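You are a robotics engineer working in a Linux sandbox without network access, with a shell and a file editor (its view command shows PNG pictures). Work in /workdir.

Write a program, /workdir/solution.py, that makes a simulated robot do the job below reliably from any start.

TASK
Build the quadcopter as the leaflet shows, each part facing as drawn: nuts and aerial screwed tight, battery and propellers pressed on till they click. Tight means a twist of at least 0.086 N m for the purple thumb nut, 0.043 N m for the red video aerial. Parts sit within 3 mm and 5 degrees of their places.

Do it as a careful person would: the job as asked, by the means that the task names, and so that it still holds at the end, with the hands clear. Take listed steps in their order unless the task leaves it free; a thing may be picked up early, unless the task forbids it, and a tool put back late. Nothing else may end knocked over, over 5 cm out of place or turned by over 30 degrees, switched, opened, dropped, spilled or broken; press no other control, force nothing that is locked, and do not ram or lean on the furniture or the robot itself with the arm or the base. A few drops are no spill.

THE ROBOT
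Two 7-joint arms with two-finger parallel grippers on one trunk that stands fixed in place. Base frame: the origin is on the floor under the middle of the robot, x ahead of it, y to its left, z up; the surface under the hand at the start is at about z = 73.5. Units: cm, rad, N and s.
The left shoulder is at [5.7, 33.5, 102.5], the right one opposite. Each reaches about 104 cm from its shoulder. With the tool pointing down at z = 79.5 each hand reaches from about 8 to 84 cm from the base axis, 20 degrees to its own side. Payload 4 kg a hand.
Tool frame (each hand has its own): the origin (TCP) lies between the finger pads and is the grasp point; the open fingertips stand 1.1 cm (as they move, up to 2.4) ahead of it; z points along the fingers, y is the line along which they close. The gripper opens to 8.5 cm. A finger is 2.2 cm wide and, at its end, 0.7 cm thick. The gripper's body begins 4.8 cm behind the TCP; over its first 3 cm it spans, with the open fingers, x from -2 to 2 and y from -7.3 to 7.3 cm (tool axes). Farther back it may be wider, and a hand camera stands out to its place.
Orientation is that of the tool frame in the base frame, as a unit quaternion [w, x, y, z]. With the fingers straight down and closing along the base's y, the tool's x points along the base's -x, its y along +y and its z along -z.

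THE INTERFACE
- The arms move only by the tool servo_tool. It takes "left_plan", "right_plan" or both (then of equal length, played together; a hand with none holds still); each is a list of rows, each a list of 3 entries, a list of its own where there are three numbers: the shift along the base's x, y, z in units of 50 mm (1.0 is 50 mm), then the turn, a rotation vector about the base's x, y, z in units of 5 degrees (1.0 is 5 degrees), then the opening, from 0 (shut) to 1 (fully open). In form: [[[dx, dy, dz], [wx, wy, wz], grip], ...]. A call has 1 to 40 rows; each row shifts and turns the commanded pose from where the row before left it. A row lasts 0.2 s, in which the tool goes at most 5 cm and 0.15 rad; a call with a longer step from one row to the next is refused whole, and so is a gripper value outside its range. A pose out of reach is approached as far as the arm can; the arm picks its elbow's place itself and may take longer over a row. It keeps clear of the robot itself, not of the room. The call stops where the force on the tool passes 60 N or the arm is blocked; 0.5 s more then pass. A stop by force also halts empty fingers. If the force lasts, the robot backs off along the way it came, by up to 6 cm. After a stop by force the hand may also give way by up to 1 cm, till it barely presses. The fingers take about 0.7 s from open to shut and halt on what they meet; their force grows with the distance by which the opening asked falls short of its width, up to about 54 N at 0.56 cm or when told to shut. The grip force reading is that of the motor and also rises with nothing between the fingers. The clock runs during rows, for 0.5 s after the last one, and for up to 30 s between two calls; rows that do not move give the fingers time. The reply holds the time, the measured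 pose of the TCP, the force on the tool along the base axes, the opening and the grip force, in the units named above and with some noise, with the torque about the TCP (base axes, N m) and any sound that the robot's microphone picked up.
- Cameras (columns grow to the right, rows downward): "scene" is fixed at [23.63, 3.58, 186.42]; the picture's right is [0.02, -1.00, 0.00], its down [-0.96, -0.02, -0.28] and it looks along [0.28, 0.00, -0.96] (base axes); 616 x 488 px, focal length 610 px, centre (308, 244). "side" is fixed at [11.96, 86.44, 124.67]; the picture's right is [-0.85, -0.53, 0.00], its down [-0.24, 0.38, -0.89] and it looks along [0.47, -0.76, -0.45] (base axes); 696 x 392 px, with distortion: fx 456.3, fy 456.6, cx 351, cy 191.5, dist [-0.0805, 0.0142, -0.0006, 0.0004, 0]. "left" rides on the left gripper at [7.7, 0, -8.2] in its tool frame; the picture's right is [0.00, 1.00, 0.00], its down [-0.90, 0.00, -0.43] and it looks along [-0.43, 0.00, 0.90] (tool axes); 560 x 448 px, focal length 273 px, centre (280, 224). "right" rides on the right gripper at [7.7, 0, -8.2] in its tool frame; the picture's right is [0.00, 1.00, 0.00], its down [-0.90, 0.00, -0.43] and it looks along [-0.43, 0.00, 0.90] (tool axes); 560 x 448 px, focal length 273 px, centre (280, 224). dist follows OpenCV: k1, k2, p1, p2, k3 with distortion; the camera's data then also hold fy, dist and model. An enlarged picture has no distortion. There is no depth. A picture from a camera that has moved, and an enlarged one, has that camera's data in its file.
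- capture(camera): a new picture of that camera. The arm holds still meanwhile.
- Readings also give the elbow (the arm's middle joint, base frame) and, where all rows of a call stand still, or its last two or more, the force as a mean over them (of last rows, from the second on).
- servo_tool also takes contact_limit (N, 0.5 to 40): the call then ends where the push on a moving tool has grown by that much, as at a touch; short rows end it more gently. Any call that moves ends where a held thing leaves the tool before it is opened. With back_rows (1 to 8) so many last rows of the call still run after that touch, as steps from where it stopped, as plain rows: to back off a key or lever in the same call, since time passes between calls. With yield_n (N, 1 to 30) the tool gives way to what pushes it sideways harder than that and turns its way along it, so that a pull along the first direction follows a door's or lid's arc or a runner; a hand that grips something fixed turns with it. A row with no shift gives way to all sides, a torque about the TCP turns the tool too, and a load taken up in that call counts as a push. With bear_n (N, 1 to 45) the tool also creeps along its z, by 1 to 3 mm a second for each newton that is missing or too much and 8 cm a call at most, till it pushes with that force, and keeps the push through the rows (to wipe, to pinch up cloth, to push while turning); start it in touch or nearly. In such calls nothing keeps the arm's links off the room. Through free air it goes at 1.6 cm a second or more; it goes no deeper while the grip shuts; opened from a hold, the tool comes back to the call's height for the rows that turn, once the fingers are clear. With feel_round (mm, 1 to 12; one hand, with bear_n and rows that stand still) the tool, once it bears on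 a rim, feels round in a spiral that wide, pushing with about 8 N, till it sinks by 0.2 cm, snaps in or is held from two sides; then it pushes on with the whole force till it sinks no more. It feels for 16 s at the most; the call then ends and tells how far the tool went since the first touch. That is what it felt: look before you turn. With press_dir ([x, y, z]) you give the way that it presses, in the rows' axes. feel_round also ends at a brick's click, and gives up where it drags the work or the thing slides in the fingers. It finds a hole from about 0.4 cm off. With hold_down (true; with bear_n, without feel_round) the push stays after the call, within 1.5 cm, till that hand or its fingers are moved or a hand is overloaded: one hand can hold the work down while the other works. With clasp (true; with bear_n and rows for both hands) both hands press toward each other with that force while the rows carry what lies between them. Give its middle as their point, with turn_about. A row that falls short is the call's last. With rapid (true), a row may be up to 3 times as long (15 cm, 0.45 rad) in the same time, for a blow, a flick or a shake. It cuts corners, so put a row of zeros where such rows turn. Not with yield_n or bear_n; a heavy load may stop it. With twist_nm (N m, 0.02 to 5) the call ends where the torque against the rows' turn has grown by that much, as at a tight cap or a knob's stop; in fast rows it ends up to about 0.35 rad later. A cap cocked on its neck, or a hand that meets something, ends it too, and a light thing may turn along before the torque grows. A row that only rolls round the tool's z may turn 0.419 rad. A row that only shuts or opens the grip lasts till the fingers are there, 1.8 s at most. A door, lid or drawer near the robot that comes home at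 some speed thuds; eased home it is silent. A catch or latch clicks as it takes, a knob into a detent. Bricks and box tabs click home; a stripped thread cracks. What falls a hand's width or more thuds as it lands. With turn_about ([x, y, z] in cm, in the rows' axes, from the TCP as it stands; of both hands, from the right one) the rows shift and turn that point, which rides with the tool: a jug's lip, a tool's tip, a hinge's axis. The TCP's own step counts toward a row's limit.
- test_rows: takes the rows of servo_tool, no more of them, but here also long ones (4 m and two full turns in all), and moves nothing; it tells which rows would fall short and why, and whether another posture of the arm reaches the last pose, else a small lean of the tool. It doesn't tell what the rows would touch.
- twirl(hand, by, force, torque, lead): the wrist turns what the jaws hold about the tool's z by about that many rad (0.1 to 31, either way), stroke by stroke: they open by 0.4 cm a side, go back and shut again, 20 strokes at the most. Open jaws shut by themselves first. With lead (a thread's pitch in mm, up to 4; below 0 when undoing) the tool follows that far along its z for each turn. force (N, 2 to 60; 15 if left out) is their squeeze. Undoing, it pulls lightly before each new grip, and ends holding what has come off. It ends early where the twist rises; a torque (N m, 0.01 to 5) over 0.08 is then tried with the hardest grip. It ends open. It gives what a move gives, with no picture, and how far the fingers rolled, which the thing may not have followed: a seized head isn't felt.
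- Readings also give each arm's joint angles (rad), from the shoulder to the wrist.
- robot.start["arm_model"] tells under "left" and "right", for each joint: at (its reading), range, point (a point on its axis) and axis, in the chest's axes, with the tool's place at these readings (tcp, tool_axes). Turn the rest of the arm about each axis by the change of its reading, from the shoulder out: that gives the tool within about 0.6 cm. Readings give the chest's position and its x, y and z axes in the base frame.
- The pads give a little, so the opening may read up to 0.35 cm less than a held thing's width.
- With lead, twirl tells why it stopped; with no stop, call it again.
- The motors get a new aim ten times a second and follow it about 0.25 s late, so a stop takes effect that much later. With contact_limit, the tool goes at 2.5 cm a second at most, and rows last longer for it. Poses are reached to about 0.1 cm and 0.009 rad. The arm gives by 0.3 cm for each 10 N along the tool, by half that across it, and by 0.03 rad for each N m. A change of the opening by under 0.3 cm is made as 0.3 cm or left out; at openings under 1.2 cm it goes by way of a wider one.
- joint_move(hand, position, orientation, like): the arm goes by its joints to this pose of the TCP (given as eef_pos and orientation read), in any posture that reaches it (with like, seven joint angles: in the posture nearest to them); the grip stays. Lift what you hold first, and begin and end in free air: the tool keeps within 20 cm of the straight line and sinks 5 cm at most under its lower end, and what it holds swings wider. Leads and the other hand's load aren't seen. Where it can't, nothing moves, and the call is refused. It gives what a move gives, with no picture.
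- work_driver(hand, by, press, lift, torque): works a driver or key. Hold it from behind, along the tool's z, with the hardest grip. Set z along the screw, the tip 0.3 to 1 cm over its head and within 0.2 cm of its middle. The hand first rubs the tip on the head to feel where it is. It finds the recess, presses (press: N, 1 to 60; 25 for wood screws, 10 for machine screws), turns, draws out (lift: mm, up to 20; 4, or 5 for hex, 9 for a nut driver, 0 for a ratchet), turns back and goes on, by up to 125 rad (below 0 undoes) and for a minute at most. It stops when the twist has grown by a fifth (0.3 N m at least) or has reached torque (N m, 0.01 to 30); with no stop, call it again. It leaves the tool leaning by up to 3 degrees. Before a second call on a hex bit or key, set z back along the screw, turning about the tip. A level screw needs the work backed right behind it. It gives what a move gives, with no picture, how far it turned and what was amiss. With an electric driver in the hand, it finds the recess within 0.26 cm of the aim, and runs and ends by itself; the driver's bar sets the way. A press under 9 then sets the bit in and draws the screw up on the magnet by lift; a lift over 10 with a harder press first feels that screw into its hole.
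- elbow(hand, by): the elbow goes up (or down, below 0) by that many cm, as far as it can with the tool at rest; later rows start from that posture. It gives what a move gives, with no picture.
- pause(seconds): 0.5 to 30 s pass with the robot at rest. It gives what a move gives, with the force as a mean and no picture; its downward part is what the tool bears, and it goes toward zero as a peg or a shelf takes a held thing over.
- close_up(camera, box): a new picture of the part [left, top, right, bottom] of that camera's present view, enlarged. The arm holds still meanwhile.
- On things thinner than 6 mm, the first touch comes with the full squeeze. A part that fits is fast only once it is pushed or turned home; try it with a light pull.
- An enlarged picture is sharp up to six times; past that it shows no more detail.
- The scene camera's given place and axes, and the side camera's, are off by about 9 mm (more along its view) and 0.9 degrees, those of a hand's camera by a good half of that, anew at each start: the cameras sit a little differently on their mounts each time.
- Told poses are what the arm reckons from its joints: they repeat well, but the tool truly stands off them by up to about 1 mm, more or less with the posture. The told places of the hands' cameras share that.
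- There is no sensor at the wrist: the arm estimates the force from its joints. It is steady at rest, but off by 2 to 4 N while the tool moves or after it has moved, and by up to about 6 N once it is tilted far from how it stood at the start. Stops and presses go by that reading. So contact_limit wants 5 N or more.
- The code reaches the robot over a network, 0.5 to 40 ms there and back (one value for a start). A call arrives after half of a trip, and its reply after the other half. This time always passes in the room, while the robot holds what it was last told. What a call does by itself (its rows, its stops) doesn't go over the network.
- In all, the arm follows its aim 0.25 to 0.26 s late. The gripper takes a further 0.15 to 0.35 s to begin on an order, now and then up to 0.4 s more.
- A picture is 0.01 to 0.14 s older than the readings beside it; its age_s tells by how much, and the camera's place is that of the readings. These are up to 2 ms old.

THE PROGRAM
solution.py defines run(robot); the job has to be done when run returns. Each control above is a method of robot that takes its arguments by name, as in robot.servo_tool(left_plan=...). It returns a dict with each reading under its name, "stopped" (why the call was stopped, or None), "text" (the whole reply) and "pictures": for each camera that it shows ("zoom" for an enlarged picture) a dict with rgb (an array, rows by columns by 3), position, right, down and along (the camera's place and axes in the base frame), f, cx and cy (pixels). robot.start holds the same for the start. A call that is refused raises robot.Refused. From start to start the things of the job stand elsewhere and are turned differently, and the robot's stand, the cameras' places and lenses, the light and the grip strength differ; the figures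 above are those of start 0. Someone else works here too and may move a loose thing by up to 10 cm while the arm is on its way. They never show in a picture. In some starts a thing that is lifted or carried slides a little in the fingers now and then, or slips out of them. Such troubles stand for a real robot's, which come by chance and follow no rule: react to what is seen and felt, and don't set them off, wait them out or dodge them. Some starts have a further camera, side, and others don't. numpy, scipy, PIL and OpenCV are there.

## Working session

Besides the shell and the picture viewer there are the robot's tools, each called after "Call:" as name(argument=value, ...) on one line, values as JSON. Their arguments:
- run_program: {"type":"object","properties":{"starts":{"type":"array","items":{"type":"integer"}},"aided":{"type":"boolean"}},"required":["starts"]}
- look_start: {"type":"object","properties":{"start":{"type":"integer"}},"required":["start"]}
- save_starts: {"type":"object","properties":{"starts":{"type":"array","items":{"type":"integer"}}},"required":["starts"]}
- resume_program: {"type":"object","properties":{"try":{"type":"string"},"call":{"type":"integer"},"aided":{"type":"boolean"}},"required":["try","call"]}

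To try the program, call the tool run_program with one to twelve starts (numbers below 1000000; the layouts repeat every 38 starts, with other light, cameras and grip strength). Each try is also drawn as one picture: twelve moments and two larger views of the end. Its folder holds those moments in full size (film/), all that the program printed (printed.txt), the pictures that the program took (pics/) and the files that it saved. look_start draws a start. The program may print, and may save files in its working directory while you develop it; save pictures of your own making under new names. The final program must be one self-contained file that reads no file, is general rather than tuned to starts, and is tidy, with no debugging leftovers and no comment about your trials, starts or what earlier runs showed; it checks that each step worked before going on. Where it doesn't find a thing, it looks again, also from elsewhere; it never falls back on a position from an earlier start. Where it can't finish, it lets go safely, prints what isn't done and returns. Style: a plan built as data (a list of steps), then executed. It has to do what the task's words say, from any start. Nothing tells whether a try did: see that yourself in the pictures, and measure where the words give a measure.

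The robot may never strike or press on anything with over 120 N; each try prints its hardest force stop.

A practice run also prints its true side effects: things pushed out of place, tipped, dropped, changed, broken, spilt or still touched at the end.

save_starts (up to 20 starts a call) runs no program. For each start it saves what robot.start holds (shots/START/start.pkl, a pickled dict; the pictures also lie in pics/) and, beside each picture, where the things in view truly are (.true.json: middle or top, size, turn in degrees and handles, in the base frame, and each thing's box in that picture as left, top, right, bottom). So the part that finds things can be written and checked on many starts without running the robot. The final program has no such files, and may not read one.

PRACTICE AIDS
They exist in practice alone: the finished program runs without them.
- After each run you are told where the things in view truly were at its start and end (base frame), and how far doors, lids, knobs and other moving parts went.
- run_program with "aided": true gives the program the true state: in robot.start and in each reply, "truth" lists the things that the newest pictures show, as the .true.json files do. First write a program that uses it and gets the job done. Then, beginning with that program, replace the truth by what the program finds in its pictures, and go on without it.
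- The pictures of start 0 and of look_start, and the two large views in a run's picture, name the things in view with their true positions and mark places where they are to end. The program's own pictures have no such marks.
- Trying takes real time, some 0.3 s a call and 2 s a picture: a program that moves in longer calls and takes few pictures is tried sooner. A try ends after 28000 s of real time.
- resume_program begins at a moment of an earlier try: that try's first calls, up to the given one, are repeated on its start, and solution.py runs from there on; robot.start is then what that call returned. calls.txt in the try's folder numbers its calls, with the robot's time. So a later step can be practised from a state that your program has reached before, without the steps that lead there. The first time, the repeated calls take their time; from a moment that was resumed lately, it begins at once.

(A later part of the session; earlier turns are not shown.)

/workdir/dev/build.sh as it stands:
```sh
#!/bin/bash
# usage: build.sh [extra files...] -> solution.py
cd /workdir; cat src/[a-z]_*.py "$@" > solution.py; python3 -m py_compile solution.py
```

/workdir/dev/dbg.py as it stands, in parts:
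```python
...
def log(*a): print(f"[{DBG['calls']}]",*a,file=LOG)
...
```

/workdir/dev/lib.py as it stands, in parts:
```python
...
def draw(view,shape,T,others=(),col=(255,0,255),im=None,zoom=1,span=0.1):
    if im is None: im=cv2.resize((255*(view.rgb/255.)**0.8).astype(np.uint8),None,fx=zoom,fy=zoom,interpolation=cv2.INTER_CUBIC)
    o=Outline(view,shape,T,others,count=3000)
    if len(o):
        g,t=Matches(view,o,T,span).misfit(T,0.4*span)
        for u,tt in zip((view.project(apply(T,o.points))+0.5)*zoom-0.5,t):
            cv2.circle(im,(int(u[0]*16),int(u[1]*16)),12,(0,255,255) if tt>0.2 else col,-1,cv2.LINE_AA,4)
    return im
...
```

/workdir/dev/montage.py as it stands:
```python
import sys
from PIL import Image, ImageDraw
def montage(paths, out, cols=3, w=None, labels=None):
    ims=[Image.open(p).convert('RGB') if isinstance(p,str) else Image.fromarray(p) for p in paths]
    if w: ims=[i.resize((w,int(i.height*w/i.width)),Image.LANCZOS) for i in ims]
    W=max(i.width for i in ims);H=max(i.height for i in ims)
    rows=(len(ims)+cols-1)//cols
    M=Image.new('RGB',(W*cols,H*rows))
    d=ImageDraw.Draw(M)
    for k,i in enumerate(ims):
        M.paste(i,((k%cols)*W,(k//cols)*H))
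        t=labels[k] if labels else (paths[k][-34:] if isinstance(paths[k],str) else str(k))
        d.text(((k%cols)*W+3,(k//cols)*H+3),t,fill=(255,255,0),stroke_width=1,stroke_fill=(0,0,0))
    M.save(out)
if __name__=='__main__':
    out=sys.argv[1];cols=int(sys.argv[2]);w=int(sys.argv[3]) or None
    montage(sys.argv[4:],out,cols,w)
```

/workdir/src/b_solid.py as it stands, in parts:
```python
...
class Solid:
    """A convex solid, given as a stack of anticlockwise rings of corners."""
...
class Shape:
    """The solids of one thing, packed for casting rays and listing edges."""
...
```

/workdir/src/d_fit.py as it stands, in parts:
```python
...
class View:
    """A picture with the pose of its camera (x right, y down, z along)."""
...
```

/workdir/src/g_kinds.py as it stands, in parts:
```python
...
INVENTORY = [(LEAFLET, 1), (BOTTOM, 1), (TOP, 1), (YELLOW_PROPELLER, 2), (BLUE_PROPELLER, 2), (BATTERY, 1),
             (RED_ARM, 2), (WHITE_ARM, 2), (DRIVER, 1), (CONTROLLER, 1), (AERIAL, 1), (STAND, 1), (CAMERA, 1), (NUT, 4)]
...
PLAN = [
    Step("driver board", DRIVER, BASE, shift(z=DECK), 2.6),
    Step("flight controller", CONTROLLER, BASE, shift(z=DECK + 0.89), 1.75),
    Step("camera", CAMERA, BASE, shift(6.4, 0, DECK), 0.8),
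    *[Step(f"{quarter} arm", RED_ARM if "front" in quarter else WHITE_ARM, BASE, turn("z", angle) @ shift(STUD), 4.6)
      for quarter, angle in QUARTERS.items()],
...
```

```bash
        """Take up a part as planned; False if it lies elsewhere than thought."""
        hand, planned = transfer.hand, part.pose
        hand.opening = min(FULL_OPENING, transfer.grip.width + 2.5)
        self.travel(hand, part.pose @ transfer.hold @ shift(z=-4.5))
        if not self.spot(hand, part):
            self.search(hand, part)
            return False
        if apart(part.shape, planned, part.pose) > 0.8:
            return False
        tool = part.pose @ transfer.hold
        hand.opening = transfer.opening
        hand.go(tool @ shift(z=-3.5), tool @ shift(z=-2.5))
        if not hand.go(tool, contact_limit=8):
            hand.go(tool @ shift(z=-5))
            raise Trouble(f"the fingers met something on their way to the {part.kind.name}")
        hand.set_opening(0)
        if abs(hand.width + 0.1 - transfer.grip.width) > 0.35:
            hand.set_opening(max(transfer.opening, hand.width + 0.8))
            hand.go(tool @ shift(z=-5))
            raise Trouble(f"the fingers did not close on the {part.kind.name}")
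        view = hand.shoot_at(part.cloud, 0.6)
        part.pose = fit([view], part.shape, part.pose, self.surroundings(hand, view, part), ON_TABLE, 0.3).pose
        hand.load, hand.grip, hand.load_pose = part, transfer.grip, inverse(view.tool) @ part.pose
        hand.slide(1.5 * UP)
        self.check_load(hand)
        return True

    def release(self, hand, back=4.5):
        part, hand.load = hand.load, None
        part.pose = hand.tool @ hand.load_pose
        hand.set_opening(hand.grip.width + 0.7)
        hand.slide(-back * hand.tool[:3, 2])

    def set_down(self, hand, goal):
        part = hand.load
        self.travel(hand, shift(z=1.2) @ goal @ inverse(hand.load_pose))
        self.measure_load(hand, hand.shoot_at(apply(hand.tool @ hand.load_pose, part.shape.points)))
        hand.go(shift(z=0.6) @ goal @ inverse(hand.load_pose))
        hand.slide((goal @ inverse(hand.load_pose) - hand.tool)[:3, 3], 0.2, contact_limit=6)
        self.release(hand)
        part.pose = goal

    def carry(self, part, choose):
        """Move a part as the choice has it, choosing anew if it is found elsewhere."""
        for _ in range(5):
            transfer = choose()
            if transfer is None:
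                raise Trouble(f"there is no way to take the {part.kind.name}")
            if self.take(part, transfer):
                return self.set_down(transfer.hand, transfer.goal)
        raise Trouble(f"the {part.kind.name} keeps moving")

    def move_aside(self, part, seats=()):
        self.carry(part, lambda: best_relay(self.bench, self.hands, part, self.site, seats))

    def prepare_site(self):
        bench = self.bench
        self.site = best_site(bench, self.hands)
        goal = flat(*self.site, TABLE)
        moved = apart(BOTTOM.shape, goal, bench.base.pose) > 0.5
        for part in bench.loose():
            if in_the_way(self.site, part, part.pose) and (moved or part.kind not in EARLY):
                self.move_aside(part)
        if moved:
            self.carry(bench.base, lambda: best_transfer(bench, self.hands, bench.base, bench.base.pose, [goal], False))

    # Mounting

    def seats(self, step):
        return [self.bench.built[step.host].pose @ step.seat @ turn("z", spin) for spin in step.kind.spins]

    def fetch(self, step):
        """Take up a part for a step, first setting it down elsewhere if it can't go straight to its seat."""
        bench = self.bench
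        for _ in range(8):
            parts = [part for part in bench.loose() if part.kind is step.kind]
            options = [(best_transfer(bench, self.hands, part, part.pose, self.seats(step), True), part) for part in parts]
            options = [option for option in options if option[0]]
            if not options:
                self.move_aside(parts[0], self.seats(step))
                continue
            transfer, part = min(options, key=lambda option: option[0].cost)
            if self.take(part, transfer):
                return transfer
        raise Trouble(f"no {step.kind.name} could be taken up")

    def line_up(self, hand, step, seat):
        """Bring the load just over its seat, by pictures that show both."""
        part, host = hand.load, self.bench.built[step.host]
        seat_on_host = inverse(host.pose) @ seat
        self.travel(hand, shift(z=step.lead + 1.0) @ seat @ inverse(hand.load_pose))
        for attempt in range(5):
            shown = self.bench.base if host.kind is TOP else host
            view = hand.shoot_at(np.r_[shown.cloud, apply(hand.tool @ hand.load_pose, part.shape.points)], 0.3)
            self.measure_host(hand, view, host, 0.3 if attempt else 1.0)
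            self.measure_load(hand, view)
            seat = host.pose @ seat_on_host
            if not part.kind.period:
                seat = seat @ turn("z", yaw_of(inverse(seat) @ part.pose))
            off = inverse(seat) @ part.pose
            if attempt and np.linalg.norm(off[:2, 3]) < 0.045 and abs(yaw_of(off)) < 0.6:
                break
            hand.go(shift(z=step.lead + 0.35) @ seat @ inverse(hand.load_pose))
        return seat

    def height_over(self, hand, seat):
        return (hand.tool @ hand.load_pose)[2, 3] - seat[2, 3]

    def lower(self, hand, seat):
        way = (seat @ inverse(hand.load_pose) - hand.tool)[:3, 3]
        hand.slide(way - 0.05 * UP, 0.2, contact_limit=8)
        return self.height_over(hand, seat)

    def mount(self, step):
        transfer = self.fetch(step)
        hand, part = transfer.hand, transfer.hand.load
        seat = self.line_up(hand, step, transfer.goal)
        left = self.lower(hand, seat)
        self.fasten(hand, step, seat, left)
        self.inspect(hand, step, part, seat)

    def fasten(self, hand, step, seat, left):
        self.release(hand)

    def inspect(self, hand, step, part, seat):
        bench, host = self.bench, self.bench.built[step.host]
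        seat_on_host = inverse(host.pose) @ seat
        part.pose = seat
        view = hand.shoot_at(np.r_[host.cloud, part.cloud], 0.3)
        self.measure_host(hand, view, host, 0.4)
        seat = host.pose @ seat_on_host
        found = fit([view], part.shape, seat, self.surroundings(hand, view, part), (0.3, 0.3, 0.3, 2, 2, 3), 0.4)
        off = inverse(seat) @ found.pose
        print('   inspect', step.name, off[:3, 3].round(2), round(tilt_of(off), 1), round(yaw_of(off), 1), round(found.score, 2))
        part.pose = seat
        part.attach(bench.base)
        bench.built[step.name] = part


E
python - <<'E'
p='/workdir/src/f_hand.py'; s=open(p).read()
s=s.replace("    def route(self, start, goal):","    def route(self, start, goal, fineness=1.0):")
s=s.replace("angle / 7.5))))","angle / 7.5) / fineness)))")
s=s.replace("        self.load, self.load_pose = None, None\n","        self.parked = False\n        self.load, self.load_pose, self.grip = None, None, None\n")
open(p,'w').write(s)
p='/workdir/src/h_bench.py'; s=open(p).read()
a=s.index("@lru_cache(None)"); b=s.index("class Part")
s=s[:a]+'''@lru_cache(None)
def whole_hand(tenths):
    return Shape(gripper(tenths / 10) + wrist())


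def form_of_hand(width):
    return whole_hand(round(10 * width))


@lru_cache(None)
def fingers(tenths):
    """The gripper as it hides things from its own camera."""
    return Shape(gripper(tenths / 10, 0.06))


'''+s[b:]
open(p,'w').write(s)
E
cat > dev/dbg.py <<'E'
# ---- development hooks (never in the final file)
import pickle, time, os, traceback
DBG=dict(n=0,calls=0,fits=[],t0=time.time())
def _r(a,n=2): return np.round(np.asarray(a,float),n).tolist()
LOG=open('log.txt','w',buffering=1)
def log(*a): print(f"[{DBG['calls']}]",*a,file=LOG)
_fit=fit
def fit(views,shape,guess,others=(),slack=(1, 1, 0.02, 0.05, 0.05, 10),span=0.5,prior=None):
    r=_fit(views,shape,guess,others,slack,span,prior)
    import sys
    who=sys._getframe(1).f_code.co_name
    if who!='trial':
        name=next((k.name for k,_ in INVENTORY if k.shape is shape),'drone')
        d=inverse(guess)@r.pose; v=views[0]
        log(f"  fit#{v.n} {who} {name} score {r.score:.2f} n{r.seen} d{_r(r.pose[:3,3]-guess[:3,3])} rot{_r(np.degrees(to_step(r.pose@inverse(guess))[3:]),1)}")
        with open('fits.pkl','ab') as f: pickle.dump(dict(n=v.n,who=who,name=name,guess=guess,pose=r.pose,slack=slack,span=span,
            shape=name if name!='drone' else [(s.rings,s.paint) for s in shape.solids],
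            others=[(next((k.name for k,_ in INVENTORY if k.shape is sh),None) or [(s.rings,s.paint) for s in sh.solids],T) for sh,T in others]),f)
    return r
_shoot=Hand.shoot
def shoot(self,*a):
    v=_shoot(self,*a); DBG['calls']+=1; v.n=DBG['calls']; os.makedirs('v',exist_ok=True)
    cv2.imwrite(f'v/{v.n}.png',v.rgb[...,::-1])
    pickle.dump(dict(told=v.told,camera=v.camera,f=v.f,centre=v.centre,tool=v.tool,width=self.width,hand=self.name),open(f'v/{v.n}.pkl','wb'))
    return v
Hand.shoot=shoot
_send=Hand.send
def send(self,control,**k):
    r=_send(self,control,**k); DBG['calls']+=1
    rows=k.get(self.name+'_plan'); opts={a:b for a,b in k.items() if not a.endswith('_plan')}
    extra=[l for l in r['text'].split('\n') if not l.startswith(('left_','right_','time','chest'))]
    log(f"{self.name[0]} {control if not rows else len(rows)} {opts or ''} t{r['time']:.0f} p{_r(self.tool[:3,3])} w{self.width} gf{self.reading('finger_force')} F{self.reading('contact_force')} M{self.reading('wrist_torque')}",*extra)
    return r
Hand.send=send
def _trace(cls,name):
    f=getattr(cls,name)
    def g(self,*a,**k):
        log('>',name,*[x.name if hasattr(x,'name') else x.kind.name+str(_r(x.middle,1) if x.pose is not None else None) if isinstance(x,Part) else f"{x.hand.name} lean{lean_of(x.goal@x.hold):.0f} open{x.opening:.1f} cost{x.cost:.2f}" if isinstance(x,Transfer) else _r(x) if isinstance(x,float) else '' for x in a],f"real {time.time()-DBG['t0']:.0f}")
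        r=f(self,*a,**k)
        if isinstance(r,(bool,float,np.floating,np.bool_)): log('<',name,round(float(r),3))
        return r
    setattr(cls,name,g)
for n in ('survey','calibrate','take','set_down','move_aside','prepare_site','fetch','line_up','lower','mount','fasten','inspect','search','spot','press','screw'):
    if hasattr(Builder,n): _trace(Builder,n)
_trace(Hand,'calibrate')
def save_state(b,tag):
    st=dict(calls=DBG['calls'],site=b.site,table=b.bench.table,parts=[(p.placed,p.base is not None) for p in b.bench.parts],built={k:b.bench.parts.index(p) for k,p in b.bench.built.items()},
        hands=[dict(correction=h.correction,bias=h.bias,parked=h.parked,opening=h.opening) for h in b.hands])
    pickle.dump(st,open(f'state_{DBG["calls"]}.pkl','wb')); log('STATE',tag)
def load_state(b,st):
    b.site=st['site']; b.bench.table=st['table']; DBG['calls']=st['calls']
    for p,(T,on) in zip(b.bench.parts,st['parts']): p.placed=T; p.base=b.bench.base if on else None
    b.bench.built={k:b.bench.parts[i] for k,i in st['built'].items()}
    for h,d in zip(b.hands,st['hands']): h.__dict__.update(d)
E
cat > dev/x1.py <<'E'
def run(robot):
    b=Builder(robot)
    try:
        b.survey(); save_state(b,'surveyed')
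        print([_r(to_step(h.correction),3) for h in b.hands],[p.kind.name for p in b.bench.parts if p.pose is None])
        b.prepare_site(); print('site',_r(b.site,1)); save_state(b,'site')
        for step in PLAN[:8]:
            b.mount(step); save_state(b,step.name)
    except Exception: traceback.print_exc(limit=-3)
E
dev/build.sh dev/dbg.py dev/x1.py && cat > dev/t3.py <<'E'
exec(open('dev/lib.py').read())
class R: pass
for s in map(int,sys.argv[1:]):
    r=R(); r.start=pickle.load(open(f'shots/{s}/start.pkl','rb')); B=Builder(r); b=B.bench
    vs=[View(a['pic']) for a in pickle.load(open(f'runs/011_start{s}/views.pkl','rb'))[:12]]
    b.table=Chart(vs).tabletop(); b.identify(vs,b.parts[:1]); b.identify(vs,b.parts[1:])
    t=time.time(); site=B.site=best_site(b,B.hands); print(s,'plate',b.base.pose[:2,3].round(),round(yaw_of(b.base.pose)),'site',site.round(),round(time.time()-t,1))
    goal=flat(*site,TABLE); moved=apart(BOTTOM.shape,goal,b.base.pose)>.5; line=''
    def say(tag,p,o): 
        return f" {tag}:{p.kind.name[:7]}"+(f"({o.hand.name[0]}{o.cost:.1f}"+(f",{lean_of(p.pose@o.hold):.0f}°" if lean_of(p.pose@o.hold)>3 else '')+")" if o else 'NONE')
    for p in b.loose():
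        if in_the_way(site,p,p.pose) and (moved or p.kind not in EARLY):
            o=best_relay(b,B.hands,p,site,()); line+=say('CLEAR',p,o)
            if o: p.pose=o.goal
    if moved: line+=say('MOVE',b.base,best_transfer(b,B.hands,b.base,b.base.pose,[goal],False)); b.base.pose=goal
    for st in PLAN:
        for k in range(4):
            parts=[p for p in b.loose() if p.kind is st.kind]
            os_=[(best_transfer(b,B.hands,p,p.pose,B.seats(st),True),p) for p in parts]; os_=[o for o in os_ if o[0]]
            if os_: break
            o=best_relay(b,B.hands,parts[0],site,B.seats(st)); line+=say('RELAY',parts[0],o)
            if not o: break
            parts[0].pose=o.goal
        if os_: o,p=min(os_,key=lambda o:o[0].cost); line+=f" {o.hand.name[0]}{o.cost:.1f}"; p.pose=o.goal
        else: p=parts[0]; p.pose=B.seats(st)[0]; line+=' FAIL'
        p.attach(b.base); b.built[st.name]=p
    print('   ',line,round(time.time()-t),'s')
E
python dev/t3.py 0 2 6 12 15 19 20 22
```

```text
0 plate [61. -3.] 174 site [ 54.  -2. 204.] 0.1
     CLEAR:red arm(r0.1) CLEAR:camera(l0.0) MOVE:bottom (r0.0) l0.4 l0.6 l0.4 l0.4 r0.7 l0.8 RELAY:white a(l0.5,12°) l0.4 l0.0 l0.0 l0.0 l0.0 l0.1 RELAY:aerial(l0.1) RELAY:aerial(l1.3,45°) l0.0 RELAY:battery(l0.9,24°) l0.3 r0.0 r0.0 RELAY:yellow (r0.4,12°) r0.1 r0.3 3 s
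2 plate [ 67. -14.] 169 site [ 54.  -4. 169.] 0.0
     CLEAR:red arm(l0.0) CLEAR:flight (r0.0) MOVE:bottom (r0.0) l0.3 r0.6 r0.4 l0.5 l0.7 r0.7 RELAY:white a(l0.6,24°) l0.5 l0.1 l0.0 RELAY:thumb n(l0.4,12°) l0.0 RELAY:thumb n(l0.6,12°) l0.1 RELAY:thumb n(l0.8,24°) l0.0 RELAY:aerial(l0.5) RELAY:aerial(l1.5,45°) r0.0 r0.6 r0.0 l0.0 r0.0 r0.4 5 s
6 plate [59. 12.] -177 site [  50.    0. -207.] 0.0
     CLEAR:blue pr(r0.0) CLEAR:flight (r0.0) MOVE:bottom (l0.0) r0.3 r0.6 r0.5 l0.4 r0.6 l0.7 l0.7 l0.0 l0.0 l0.3 RELAY:thumb n(l0.9,24°) l0.0 RELAY:thumb n(l0.5,12°) l0.0 RELAY:aerial(l1.6,35°) RELAY:aerial(r1.7,45°) r0.0 r0.3 r0.0 r0.0 r0.0 r0.2 4 s
12 plate [ 54. -11.] 180 site [ 48. -10. 135.] 0.1
     CLEAR:driver (r1.9,45°) CLEAR:thumb n(l0.0) MOVE:bottom (r0.0) l0.3 r0.6 r0.4 l0.4 l0.7 r0.3 r0.7 l0.1 l0.0 l0.0 r0.0 l0.0 RELAY:aerial(l0.0) RELAY:aerial(r1.3,45°) r0.0 r0.3 r0.0 r0.0 r0.1 r0.1 6 s
15 plate [69.  9.] 173 site [ 60. -26. 173.] 0.1
     CLEAR:yellow (l0.6,24°) CLEAR:blue pr(r0.3,12°) MOVE:bottom (r0.8,12°) RELAY:driver (r0.1) r0.4 r0.6 RELAY:camera(r0.0) r0.5 RELAY:red arm(l0.3,12°) r1.2 l1.0 r0.4 RELAY:white a(l0.6,24°) r1.0 RELAY:top pla(l0.4,12°) r0.1 r0.0 r0.0 RELAY:thumb n(l0.1) r0.5 RELAY:thumb n(l0.0) r0.2 RELAY:aerialNONE FAIL RELAY:battery(r0.6,24°) r0.5 r0.0 r0.0 RELAY:yellow (l0.0) r0.3 r0.5 6 s
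19 plate [69.  5.] -180 site [  60.   22. -180.] 0.1
     CLEAR:red arm(r1.4,24°) CLEAR:white a(r0.9,24°) CLEAR:aerial(l0.3) CLEAR:thumb n(l0.0) MOVE:bottom (l0.3,12°) RELAY:driver (r0.1) l0.7 l0.6 RELAY:camera(r0.3) l0.5 r0.5 RELAY:red arm(l0.9,35°) l0.4 l0.7 RELAY:white a(r0.3,12°) l0.5 l0.2 l0.0 l0.0 l0.5 RELAY:thumb n(l0.6,24°) l0.0 RELAY:aerial(l1.3,45°) l0.0 l0.2 r0.1 l0.4 RELAY:yellow (r0.9,35°) l0.3 RELAY:blue pr(r0.7,24°) l0.2 5 s
20 plate [44. -6.] 180 site [ 48.  -8. 180.] 0.0
     CLEAR:yellow (l0.0) CLEAR:blue pr(r0.0) MOVE:bottom (l0.0) l0.4 l0.5 l0.4 r0.3 l0.4 r0.5 l0.9 RELAY:top pla(r0.4,12°) r0.1 l0.0 l0.0 r0.0 l0.0 RELAY:aerial(r0.1) RELAY:aerial(r1.5,45°) r0.0 r0.3 r0.1 r0.0 RELAY:yellow (l0.1) r0.0 RELAY:blue pr(r0.3,12°) r0.0 3 s
22 plate [ 68. -16.] -80 site [ 56.  30. -80.] 0.0
     MOVE:bottom NONE l0.3 RELAY:flight (r0.0) l0.5 RELAY:camera(r0.9,35°) l0.4 l0.7 l0.5 l0.5 l0.8 RELAY:top plaNONE FAIL l0.0 l0.0 l0.2 RELAY:thumb n(l0.4,12°) l0.0 RELAY:aerialNONE FAIL RELAY:battery(r0.0) l0.7 l0.0 r0.3 RELAY:yellow (r0.7,24°) l0.1 RELAY:blue pr(r0.0) l0.1 6 s
```

```bash
cd /workdir
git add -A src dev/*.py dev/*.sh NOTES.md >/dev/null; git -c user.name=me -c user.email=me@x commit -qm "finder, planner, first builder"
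```

```text
bash: git: command not found
bash: git: command not found
```

Call:
run_program(starts=[0])

```text
start 0: the program ran to its end; ended at 260 s after 170 calls; force stops 0; side effects: none; picture: runs/012_start0/film.png
truly, at the start (base frame, cm): drone bottom plate middle [61.5, -3.2, 76.2], turned -95.0 degrees; blue motor driver board middle [43.8, 8.5, 74.1], turned 43.0 degrees; purple flight controller middle [44.7, -13.0, 74.1], turned 179.0 degrees; small drone camera middle [43.8, -5.0, 74.8], turned -30.0 degrees; drone top plate middle [52.3, 39.5, 74.1], turned -50.0 degrees; red motor arm middle [56.1, 9.8, 76.0], turned -51.0 degrees; red motor arm middle [67.6, 8.4, 76.0], turned -177.0 degrees; white motor arm middle [79.9, 35.4, 76.0], turned 51.0 degrees; white motor arm middle [59.0, 22.4, 76.0], turned -5.0 degrees; purple thumb nut middle [39.8, 34.3, 74.4], turned -135.0 degrees; purple thumb nut middle [49.4, 26.7, 74.4], turned -142.0 degrees; purple thumb nut middle [67.6, 52.0, 74.4], turned -59.0 degrees; purple thumb nut middle [46.1, 20.9, 74.4], turned -92.0 degrees; red video aerial middle [48.0, 46.7, 74.3], turned -57.0 degrees; grey flight battery middle [77.0, -5.1, 75.0], turned 29.0 degrees; yellow propeller middle [46.3, -26.8, 74.6], turned 5.0 degrees
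truly, at the end (base frame, cm): drone bottom plate middle [53.8, -1.6, 76.2], turned -140.0 degrees; blue motor driver board middle [54.5, -2.3, 75.0], turned -140.0 degrees; purple flight controller middle [54.0, -1.7, 76.0], turned -140.0 degrees; small drone camera middle [49.4, 3.6, 75.7], turned -139.0 degrees; drone top plate middle [52.3, 39.5, 74.1], turned -50.0 degrees; red motor arm middle [65.8, -37.6, 76.0], turned -46.0 degrees; red motor arm middle [73.7, 6.6, 76.0], turned 180.0 degrees; white motor arm middle [79.9, 35.4, 76.0], turned 51.0 degrees; white motor arm middle [59.0, 22.4, 76.0], turned -5.0 degrees; purple thumb nut middle [39.8, 34.3, 74.4], turned -135.0 degrees; purple thumb nut middle [49.4, 26.7, 74.4], turned -142.0 degrees; purple thumb nut middle [67.6, 52.0, 74.4], turned -59.0 degrees; purple thumb nut middle [46.1, 20.9, 74.4], turned -92.0 degrees; red video aerial middle [48.0, 46.7, 74.3], turned -57.0 degrees; grey flight battery middle [77.0, -5.1, 75.0], turned 29.0 degrees; yellow propeller middle [46.3, -26.8, 74.6], turned 5.0 degrees
[[-0.484, -0.336, -0.397, 0.005, -0.005, -0.015], [0.703, -0.523, -0.328, -0.003, 0.002, -0.014]] []
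site [54.0, -2.0, 129.9]
   inspect driver board [-0.03 -0.04  0.14] 0.1 -0.0 0.78
   inspect flight controller [-0.03 -0.03  0.18] 0.1 -0.0 0.98
   inspect camera [-0.   -0.01  0.09] 0.6 0.1 1.0
Traceback (most recent call last):
  File "solution.py", line 1320, in travel
    self.cross(hand, goal)
    ~~~~~~~~~~^^^^^^^^^^^^
  File "solution.py", line 1340, in cross
    self.check_load(hand)
    ~~~~~~~~~~~~~~~^^^^^^
  File "solution.py", line 1459, in check_load
    raise Trouble(f"the {part.kind.name} slipped out of the fingers")
<run_path>.Trouble: the red arm slipped out of the fingers
```

```bash
cd /workdir && sed -n '/STATE site/,$p' runs/012_start0/log.txt | cut -c1-250 | sed -n '1,45p'; echo ...; tail -22 runs/012_start0/log.txt | cut -c1-400; grep '< calibrate' runs/012_start0/log.txt
```

```text
[93] STATE site
[93] > mount driver board real 97
[93] > fetch driver board real 97
[93] > take driver board[43.8, 8.5, 74.1] right lean0 open5.4 cost0.42 real 97
[94] r 27  t166 p[44.56, 7.84, 80.58] w6.49 gf0.1 F[0.8, -1.0, 2.4] M[0.03, 0.15, 0.05] right joints allow a turn about the tool's z of: [5.236, -2.269]
[94] > spot right driver board[43.8, 8.5, 74.1] real 99
[95]   fit#95 spot driver board score 0.89 n1274 d[-0.01, 0.0, -0.0] rot[0.0, -0.0, -0.7]
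[95] < spot 1.0
[96] r 2  t167 p[44.37, 7.8, 78.47] w5.47 gf0.2 F[-0.6, 0.5, 3.1] M[-0.12, -0.14, 0.08] right joints allow a turn about the tool's z of: [5.236, -2.269]
[97] r 1 {'contact_limit': 8} t168 p[44.4, 7.9, 76.03] w5.47 gf0.1 F[0.6, -1.0, 1.4] M[0.05, 0.03, 0.03] right joints allow a turn about the tool's z of: [5.236, -2.269]
[98] r 1  t170 p[44.4, 7.9, 76.05] w3.89 gf52.8 F[0.6, -1.0, 1.5] M[0.05, 0.05, 0.03] right joints allow a turn about the tool's z of: [5.236, -2.269]
[99]   fit#99 take driver board score 0.81 n1174 d[0.02, 0.09, -0.01] rot[0.0, 0.0, -0.1]
[100] r 1  t171 p[44.32, 7.86, 77.51] w3.89 gf53.0 F[1.1, -0.3, -0.1] M[-0.07, 0.19, 0.02] right joints allow a turn about the tool's z of: [5.236, -2.269]
[100] < take 1.0
[100] > line_up right driver board  real 103
[101] r 30  t178 p[54.12, -1.88, 80.39] w3.89 gf52.8 F[0.3, 0.1, 2.7] M[-0.06, 0.01, 0.1] right joints allow a turn about the tool's z of: [2.269, -5.061]
[102]   fit#102 measure_host drone score 0.70 n620 d[0.07, 0.13, 0.02] rot[0.0, 0.0, -0.3]
[102]   fit#102 measure_load driver board score 0.68 n1216 d[0.0, 0.02, -0.01] rot[-0.1, -0.1, -0.1]
[103] r 1  t179 p[54.1, -1.85, 79.82] w3.89 gf53.3 F[0.2, -1.0, 1.7] M[0.18, -0.06, 0.08] right joints allow a turn about the tool's z of: [2.269, -5.236]
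[104]   fit#104 measure_host drone score 0.69 n625 d[0.0, -0.07, -0.0] rot[0.0, -0.0, 0.0]
[104]   fit#104 measure_load driver board score 0.65 n1217 d[0.0, 0.0, -0.01] rot[-0.0, -0.1, -0.0]
[105] r 1  t180 p[54.15, -1.99, 79.85] w3.89 gf53.2 F[0.5, -0.2, 1.4] M[0.01, 0.01, 0.04] right joints allow a turn about the tool's z of: [2.269, -5.236]
[106]   fit#106 measure_host drone score 0.73 n637 d[0.01, 0.02, 0.01] rot[0.0, -0.0, -0.0]
[106]   fit#106 measure_load driver board score 0.67 n1216 d[0.0, 0.0, -0.01] rot[-0.0, -0.0, -0.0]
[107] r 1  t180 p[54.08, -1.87, 79.83] w3.89 gf53.0 F[0.4, -0.3, -0.1] M[0.04, 0.07, 0.0] right joints allow a turn about the tool's z of: [2.269, -5.236]
[108]   fit#108 measure_host drone score 0.71 n620 d[-0.0, -0.02, -0.01] rot[-0.0, -0.0, 0.0]
[108]   fit#108 measure_load driver board score 0.69 n1215 d[-0.01, 0.0, -0.0] rot[0.2, 0.2, 0.0]
[109] r 1  t181 p[54.04, -2.0, 79.82] w3.89 gf53.1 F[0.5, 0.2, 1.7] M[-0.03, 0.12, -0.03] right joints allow a turn about the tool's z of: [2.269, -5.236]
[110]   fit#110 measure_host drone score 0.72 n621 d[-0.01, 0.01, -0.01] rot[-0.0, -0.0, 0.0]
[110]   fit#110 measure_load driver board score 0.68 n1214 d[0.0, 0.0, -0.01] rot[-0.0, -0.2, -0.0]
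[111] r 1  t182 p[54.19, -1.91, 79.74] w3.89 gf52.4 F[-1.3, -0.9, 1.7] M[0.12, -0.12, -0.03] right joints allow a turn about the tool's z of: [2.269, -5.236]
[111] > lower right  real 113
[112] r 15 {'contact_limit': 8} t186 p[54.06, -1.89, 76.96] w3.89 gf53.3 F[0.0, -0.9, 5.4] M[0.0, 0.06, 0.05] right joints allow a turn about the tool's z of: [2.269, -5.236]
[112] < lower 0.099
[112] > fasten right driver board  0.1 real 116
[113] r 1  t187 p[54.04, -1.86, 76.73] w4.65 gf0.0 F[-0.5, -0.3, 3.2] M[-0.03, -0.09, 0.08] right joints allow a turn about the tool's z of: [2.269, -5.236]
[114] r 3  t188 p[54.05, -1.92, 81.27] w4.65 gf0.1 F[0.8, -0.1, 1.9] M[-0.07, 0.07, 0.02] right joints allow a turn about the tool's z of: [2.269, -5.061]
[114] > inspect right driver board driver board[54.6, -2.5, 75.0]  real 117
[115]   fit#115 measure_host drone score 0.79 n823 d[-0.06, 0.09, -0.0] rot[-0.0, -0.0, 0.4]
[115]   fit#115 inspect driver board score 0.78 n1100 d[0.04, 0.0, 0.14] rot[0.1, 0.0, -0.0]
[115] STATE driver board
[115] > mount flight controller real 118
[115] > fetch flight controller real 118
[115] > take flight controller[44.8, -13.2, 74.1] left lean0 open5.4 cost0.49 real 118
[116] r 21  t193 p[38.08, -54.01, 105.49] w4.65 gf0.1 F[-0.4, -0.3, 0.9] M[-0.02, -0.08, 0.01] right joints allow a turn about the tool's z of: [5.236, -1.92]
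...
[159] r 1  t242 p[49.82, 3.15, 77.63] w3.08 gf0.1 F[0.8, -1.0, 2.9] M[0.06, 0.09, 0.19] right joints allow a turn about the tool's z of: [2.094, -5.236]
[160] r 3  t244 p[49.78, 3.2, 82.17] w3.04 gf0.1 F[-0.2, -0.2, 1.3] M[-0.05, 0.0, 0.0] right joints allow a turn about the tool's z of: [2.094, -5.236]
[160] > inspect right camera camera[49.5, 3.5, 75.7]  real 159
[161]   fit#161 measure_host drone score 0.82 n751 d[-0.02, 0.05, -0.01] rot[-0.0, 0.0, -0.0]
[161]   fit#161 inspect camera score 1.00 n138 d[0.01, 0.0, 0.09] rot[0.3, -0.6, 0.1]
[161] STATE camera
[161] > mount front left arm real 159
[161] > fetch front left arm real 159
[161] > take red arm[67.6, 8.5, 76.0] left lean0 open2.9 cost0.41 real 159
[162] r 21  t248 p[37.97, -54.06, 105.57] w3.04 gf0.0 F[-0.5, 0.9, 1.4] M[-0.18, -0.03, -0.01] right joints allow a turn about the tool's z of: [5.236, -1.92]
[163] l 19  t253 p[67.23, 8.4, 81.31] w3.96 gf0.1 F[1.4, -0.2, -1.1] M[0.07, 0.14, -0.02] left joints allow a turn about the tool's z of: [3.84, -2.967]
[163] > spot left red arm[67.6, 8.5, 76.0] real 163
[164]   fit#164 spot red arm score 0.98 n1109 d[-0.15, -0.01, 0.01] rot[0.0, 0.0, 0.0]
[164] < spot 1.0
[165] l 2  t255 p[67.16, 8.45, 79.39] w2.97 gf0.1 F[1.1, -0.6, -1.8] M[0.19, 0.21, 0.08] left joints allow a turn about the tool's z of: [3.84, -2.967]
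[166] l 1 {'contact_limit': 8} t257 p[67.18, 8.45, 76.87] w2.97 gf0.1 F[1.6, -0.3, -0.4] M[0.11, 0.08, 0.03] left joints allow a turn about the tool's z of: [3.84, -2.967]
[167] l 1  t258 p[67.17, 8.46, 76.86] w1.4 gf53.1 F[1.4, -0.7, -0.6] M[0.21, 0.09, 0.02] left joints allow a turn about the tool's z of: [3.84, -2.967]
[168]   fit#168 take red arm score 0.97 n542 d[-0.0, 0.08, 0.01] rot[-0.0, 0.0, 0.2]
[169] l 1  t259 p[67.08, 8.43, 78.27] w1.4 gf53.8 F[2.0, -1.6, -1.3] M[0.37, 0.33, -0.03] left joints allow a turn about the tool's z of: [3.84, -2.967]
[169] < take 1.0
[169] > line_up left front left arm  real 167
[170] l 12  t260 p[60.62, 5.74, 86.44] w0.0 gf43.2 F[0.9, 0.1, -1.0] M[0.17, 0.2, 0.02] left joints allow a turn about the tool's z of: [4.014, -3.142] stopped in row 6 (left hand): the held thing left the tool; the commanded pose is now the measured one
[28] < calibrate 0.02
[47] < calibrate 0.021
```

View /workdir/runs/012_start0/film.png

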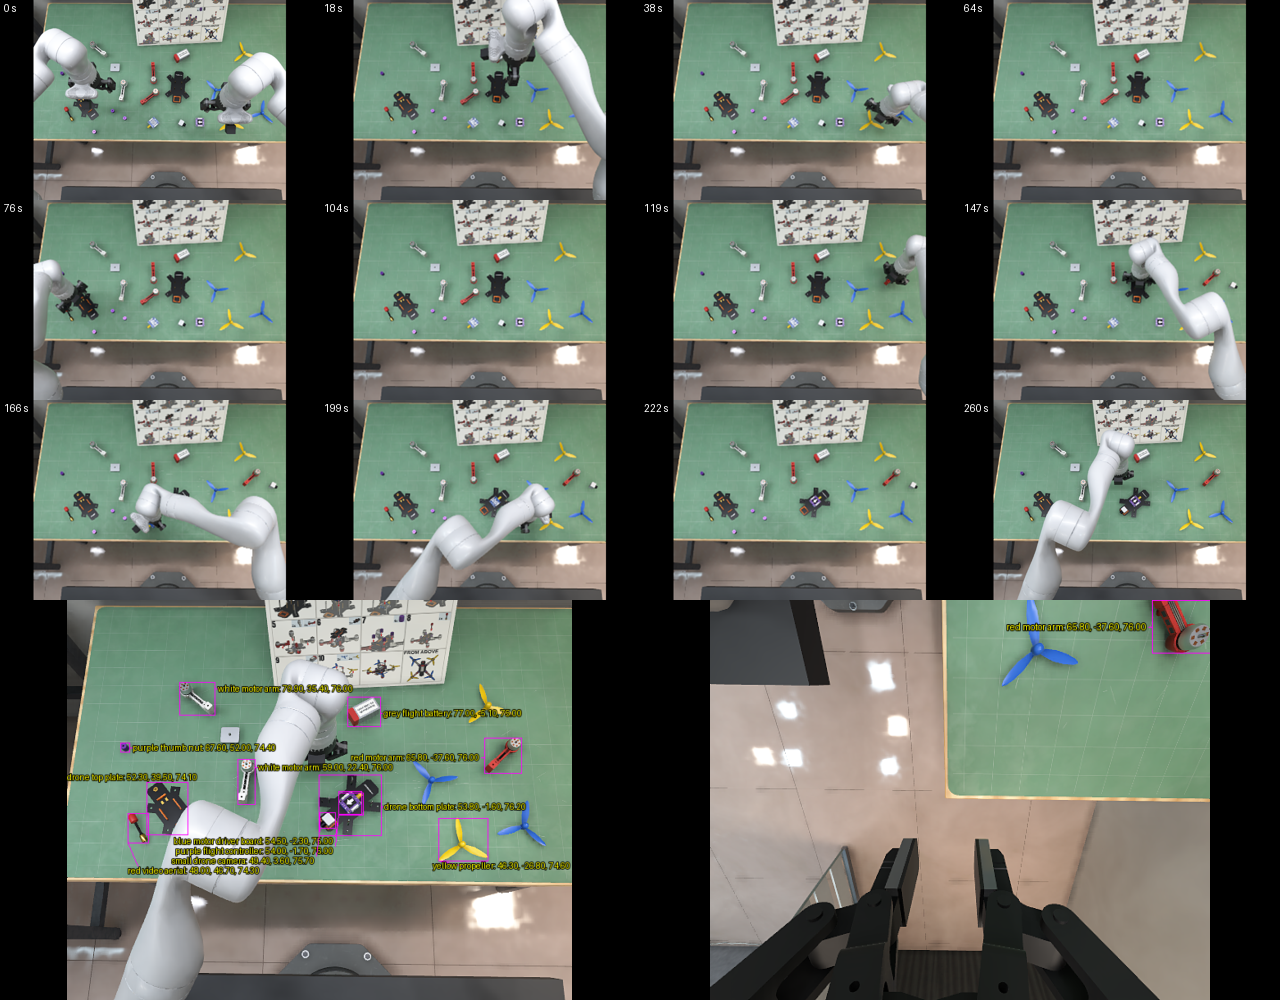

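```bash
cd /workdir && cat > dev/show.py <<'E'
"""show.py RUN n1 n2 ... : overlay of the fits on pictures n (append 'r' for raw)"""
exec(open('/workdir/dev/lib.py').read())
KN={k.name:k for k,_ in INVENTORY}
def rundir(r): return sorted(glob.glob(f'/workdir/runs/{r}*'))[0] if not os.path.isdir(f'/workdir/runs/{r}') else f'/workdir/runs/{r}'
import os
def getview(d,n):
    m=pickle.load(open(f'{d}/v/{n}.pkl','rb')); T=m['told']
    v=View(dict(rgb=cv2.imread(f'{d}/v/{n}.png')[...,::-1].copy(),position=T[:3,3],right=T[:3,0],down=T[:3,1],along=T[:3,2],f=m['f'],cx=m['centre'][0]+.5,cy=m['centre'][1]+.5))
    v.camera=m['camera']; v.tool=m['tool']; v.width=m['width']; v.n=n; return v
def getfits(d):
    out=[]
    if os.path.exists(f'{d}/fits.pkl'):
      with open(f'{d}/fits.pkl','rb') as f:
        while True:
            try: out.append(pickle.load(f))
            except EOFError: break
    return out
def sh(x): return KN[x].shape if isinstance(x,str) else Shape([Solid(r,p) for r,p in x])
if __name__=='__main__':
    d=rundir(sys.argv[1]); F=getfits(d); ims=[]
    for a in sys.argv[2:]:
        n=int(a.rstrip('r')); v=getview(d,n); im=cv2.resize((255*(v.rgb/255.)**0.8).astype(np.uint8),None,fx=1,fy=1)
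        if not a.endswith('r'):
            last={f['name']:f for f in F if f['n']==n}
            for f in last.values(): im=draw(v,sh(f['shape']),f['pose'],[(sh(s),T) for s,T in f['others']],im=im)
        ims.append(im)
    montage(ims,'/workdir/dev/m.png',min(3,len(ims)) if len(ims)!=4 else 2,None,sys.argv[2:])
E
sed -i 's/^exec(open(.\/workdir\/dev\/lib.py.).read())/import os\n&/' dev/show.py; python dev/show.py 012 106 115 161 164 168 168r; tail -5 runs/012_start0/calls.txt | cut -c1-300; ls runs/012_start0/film
```

```text
166 256.6 s servo_tool
167 257.9 s servo_tool
168 258.0 s close_up
169 258.8 s servo_tool
170 260.5 s servo_tool
00_0s.png
01_18s.png
02_38s.png
03_64s.png
04_76s.png
05_104s.png
06_119s.png
07_147s.png
08_166s.png
09_199s.png
10_222s.png
11_260s.png
```

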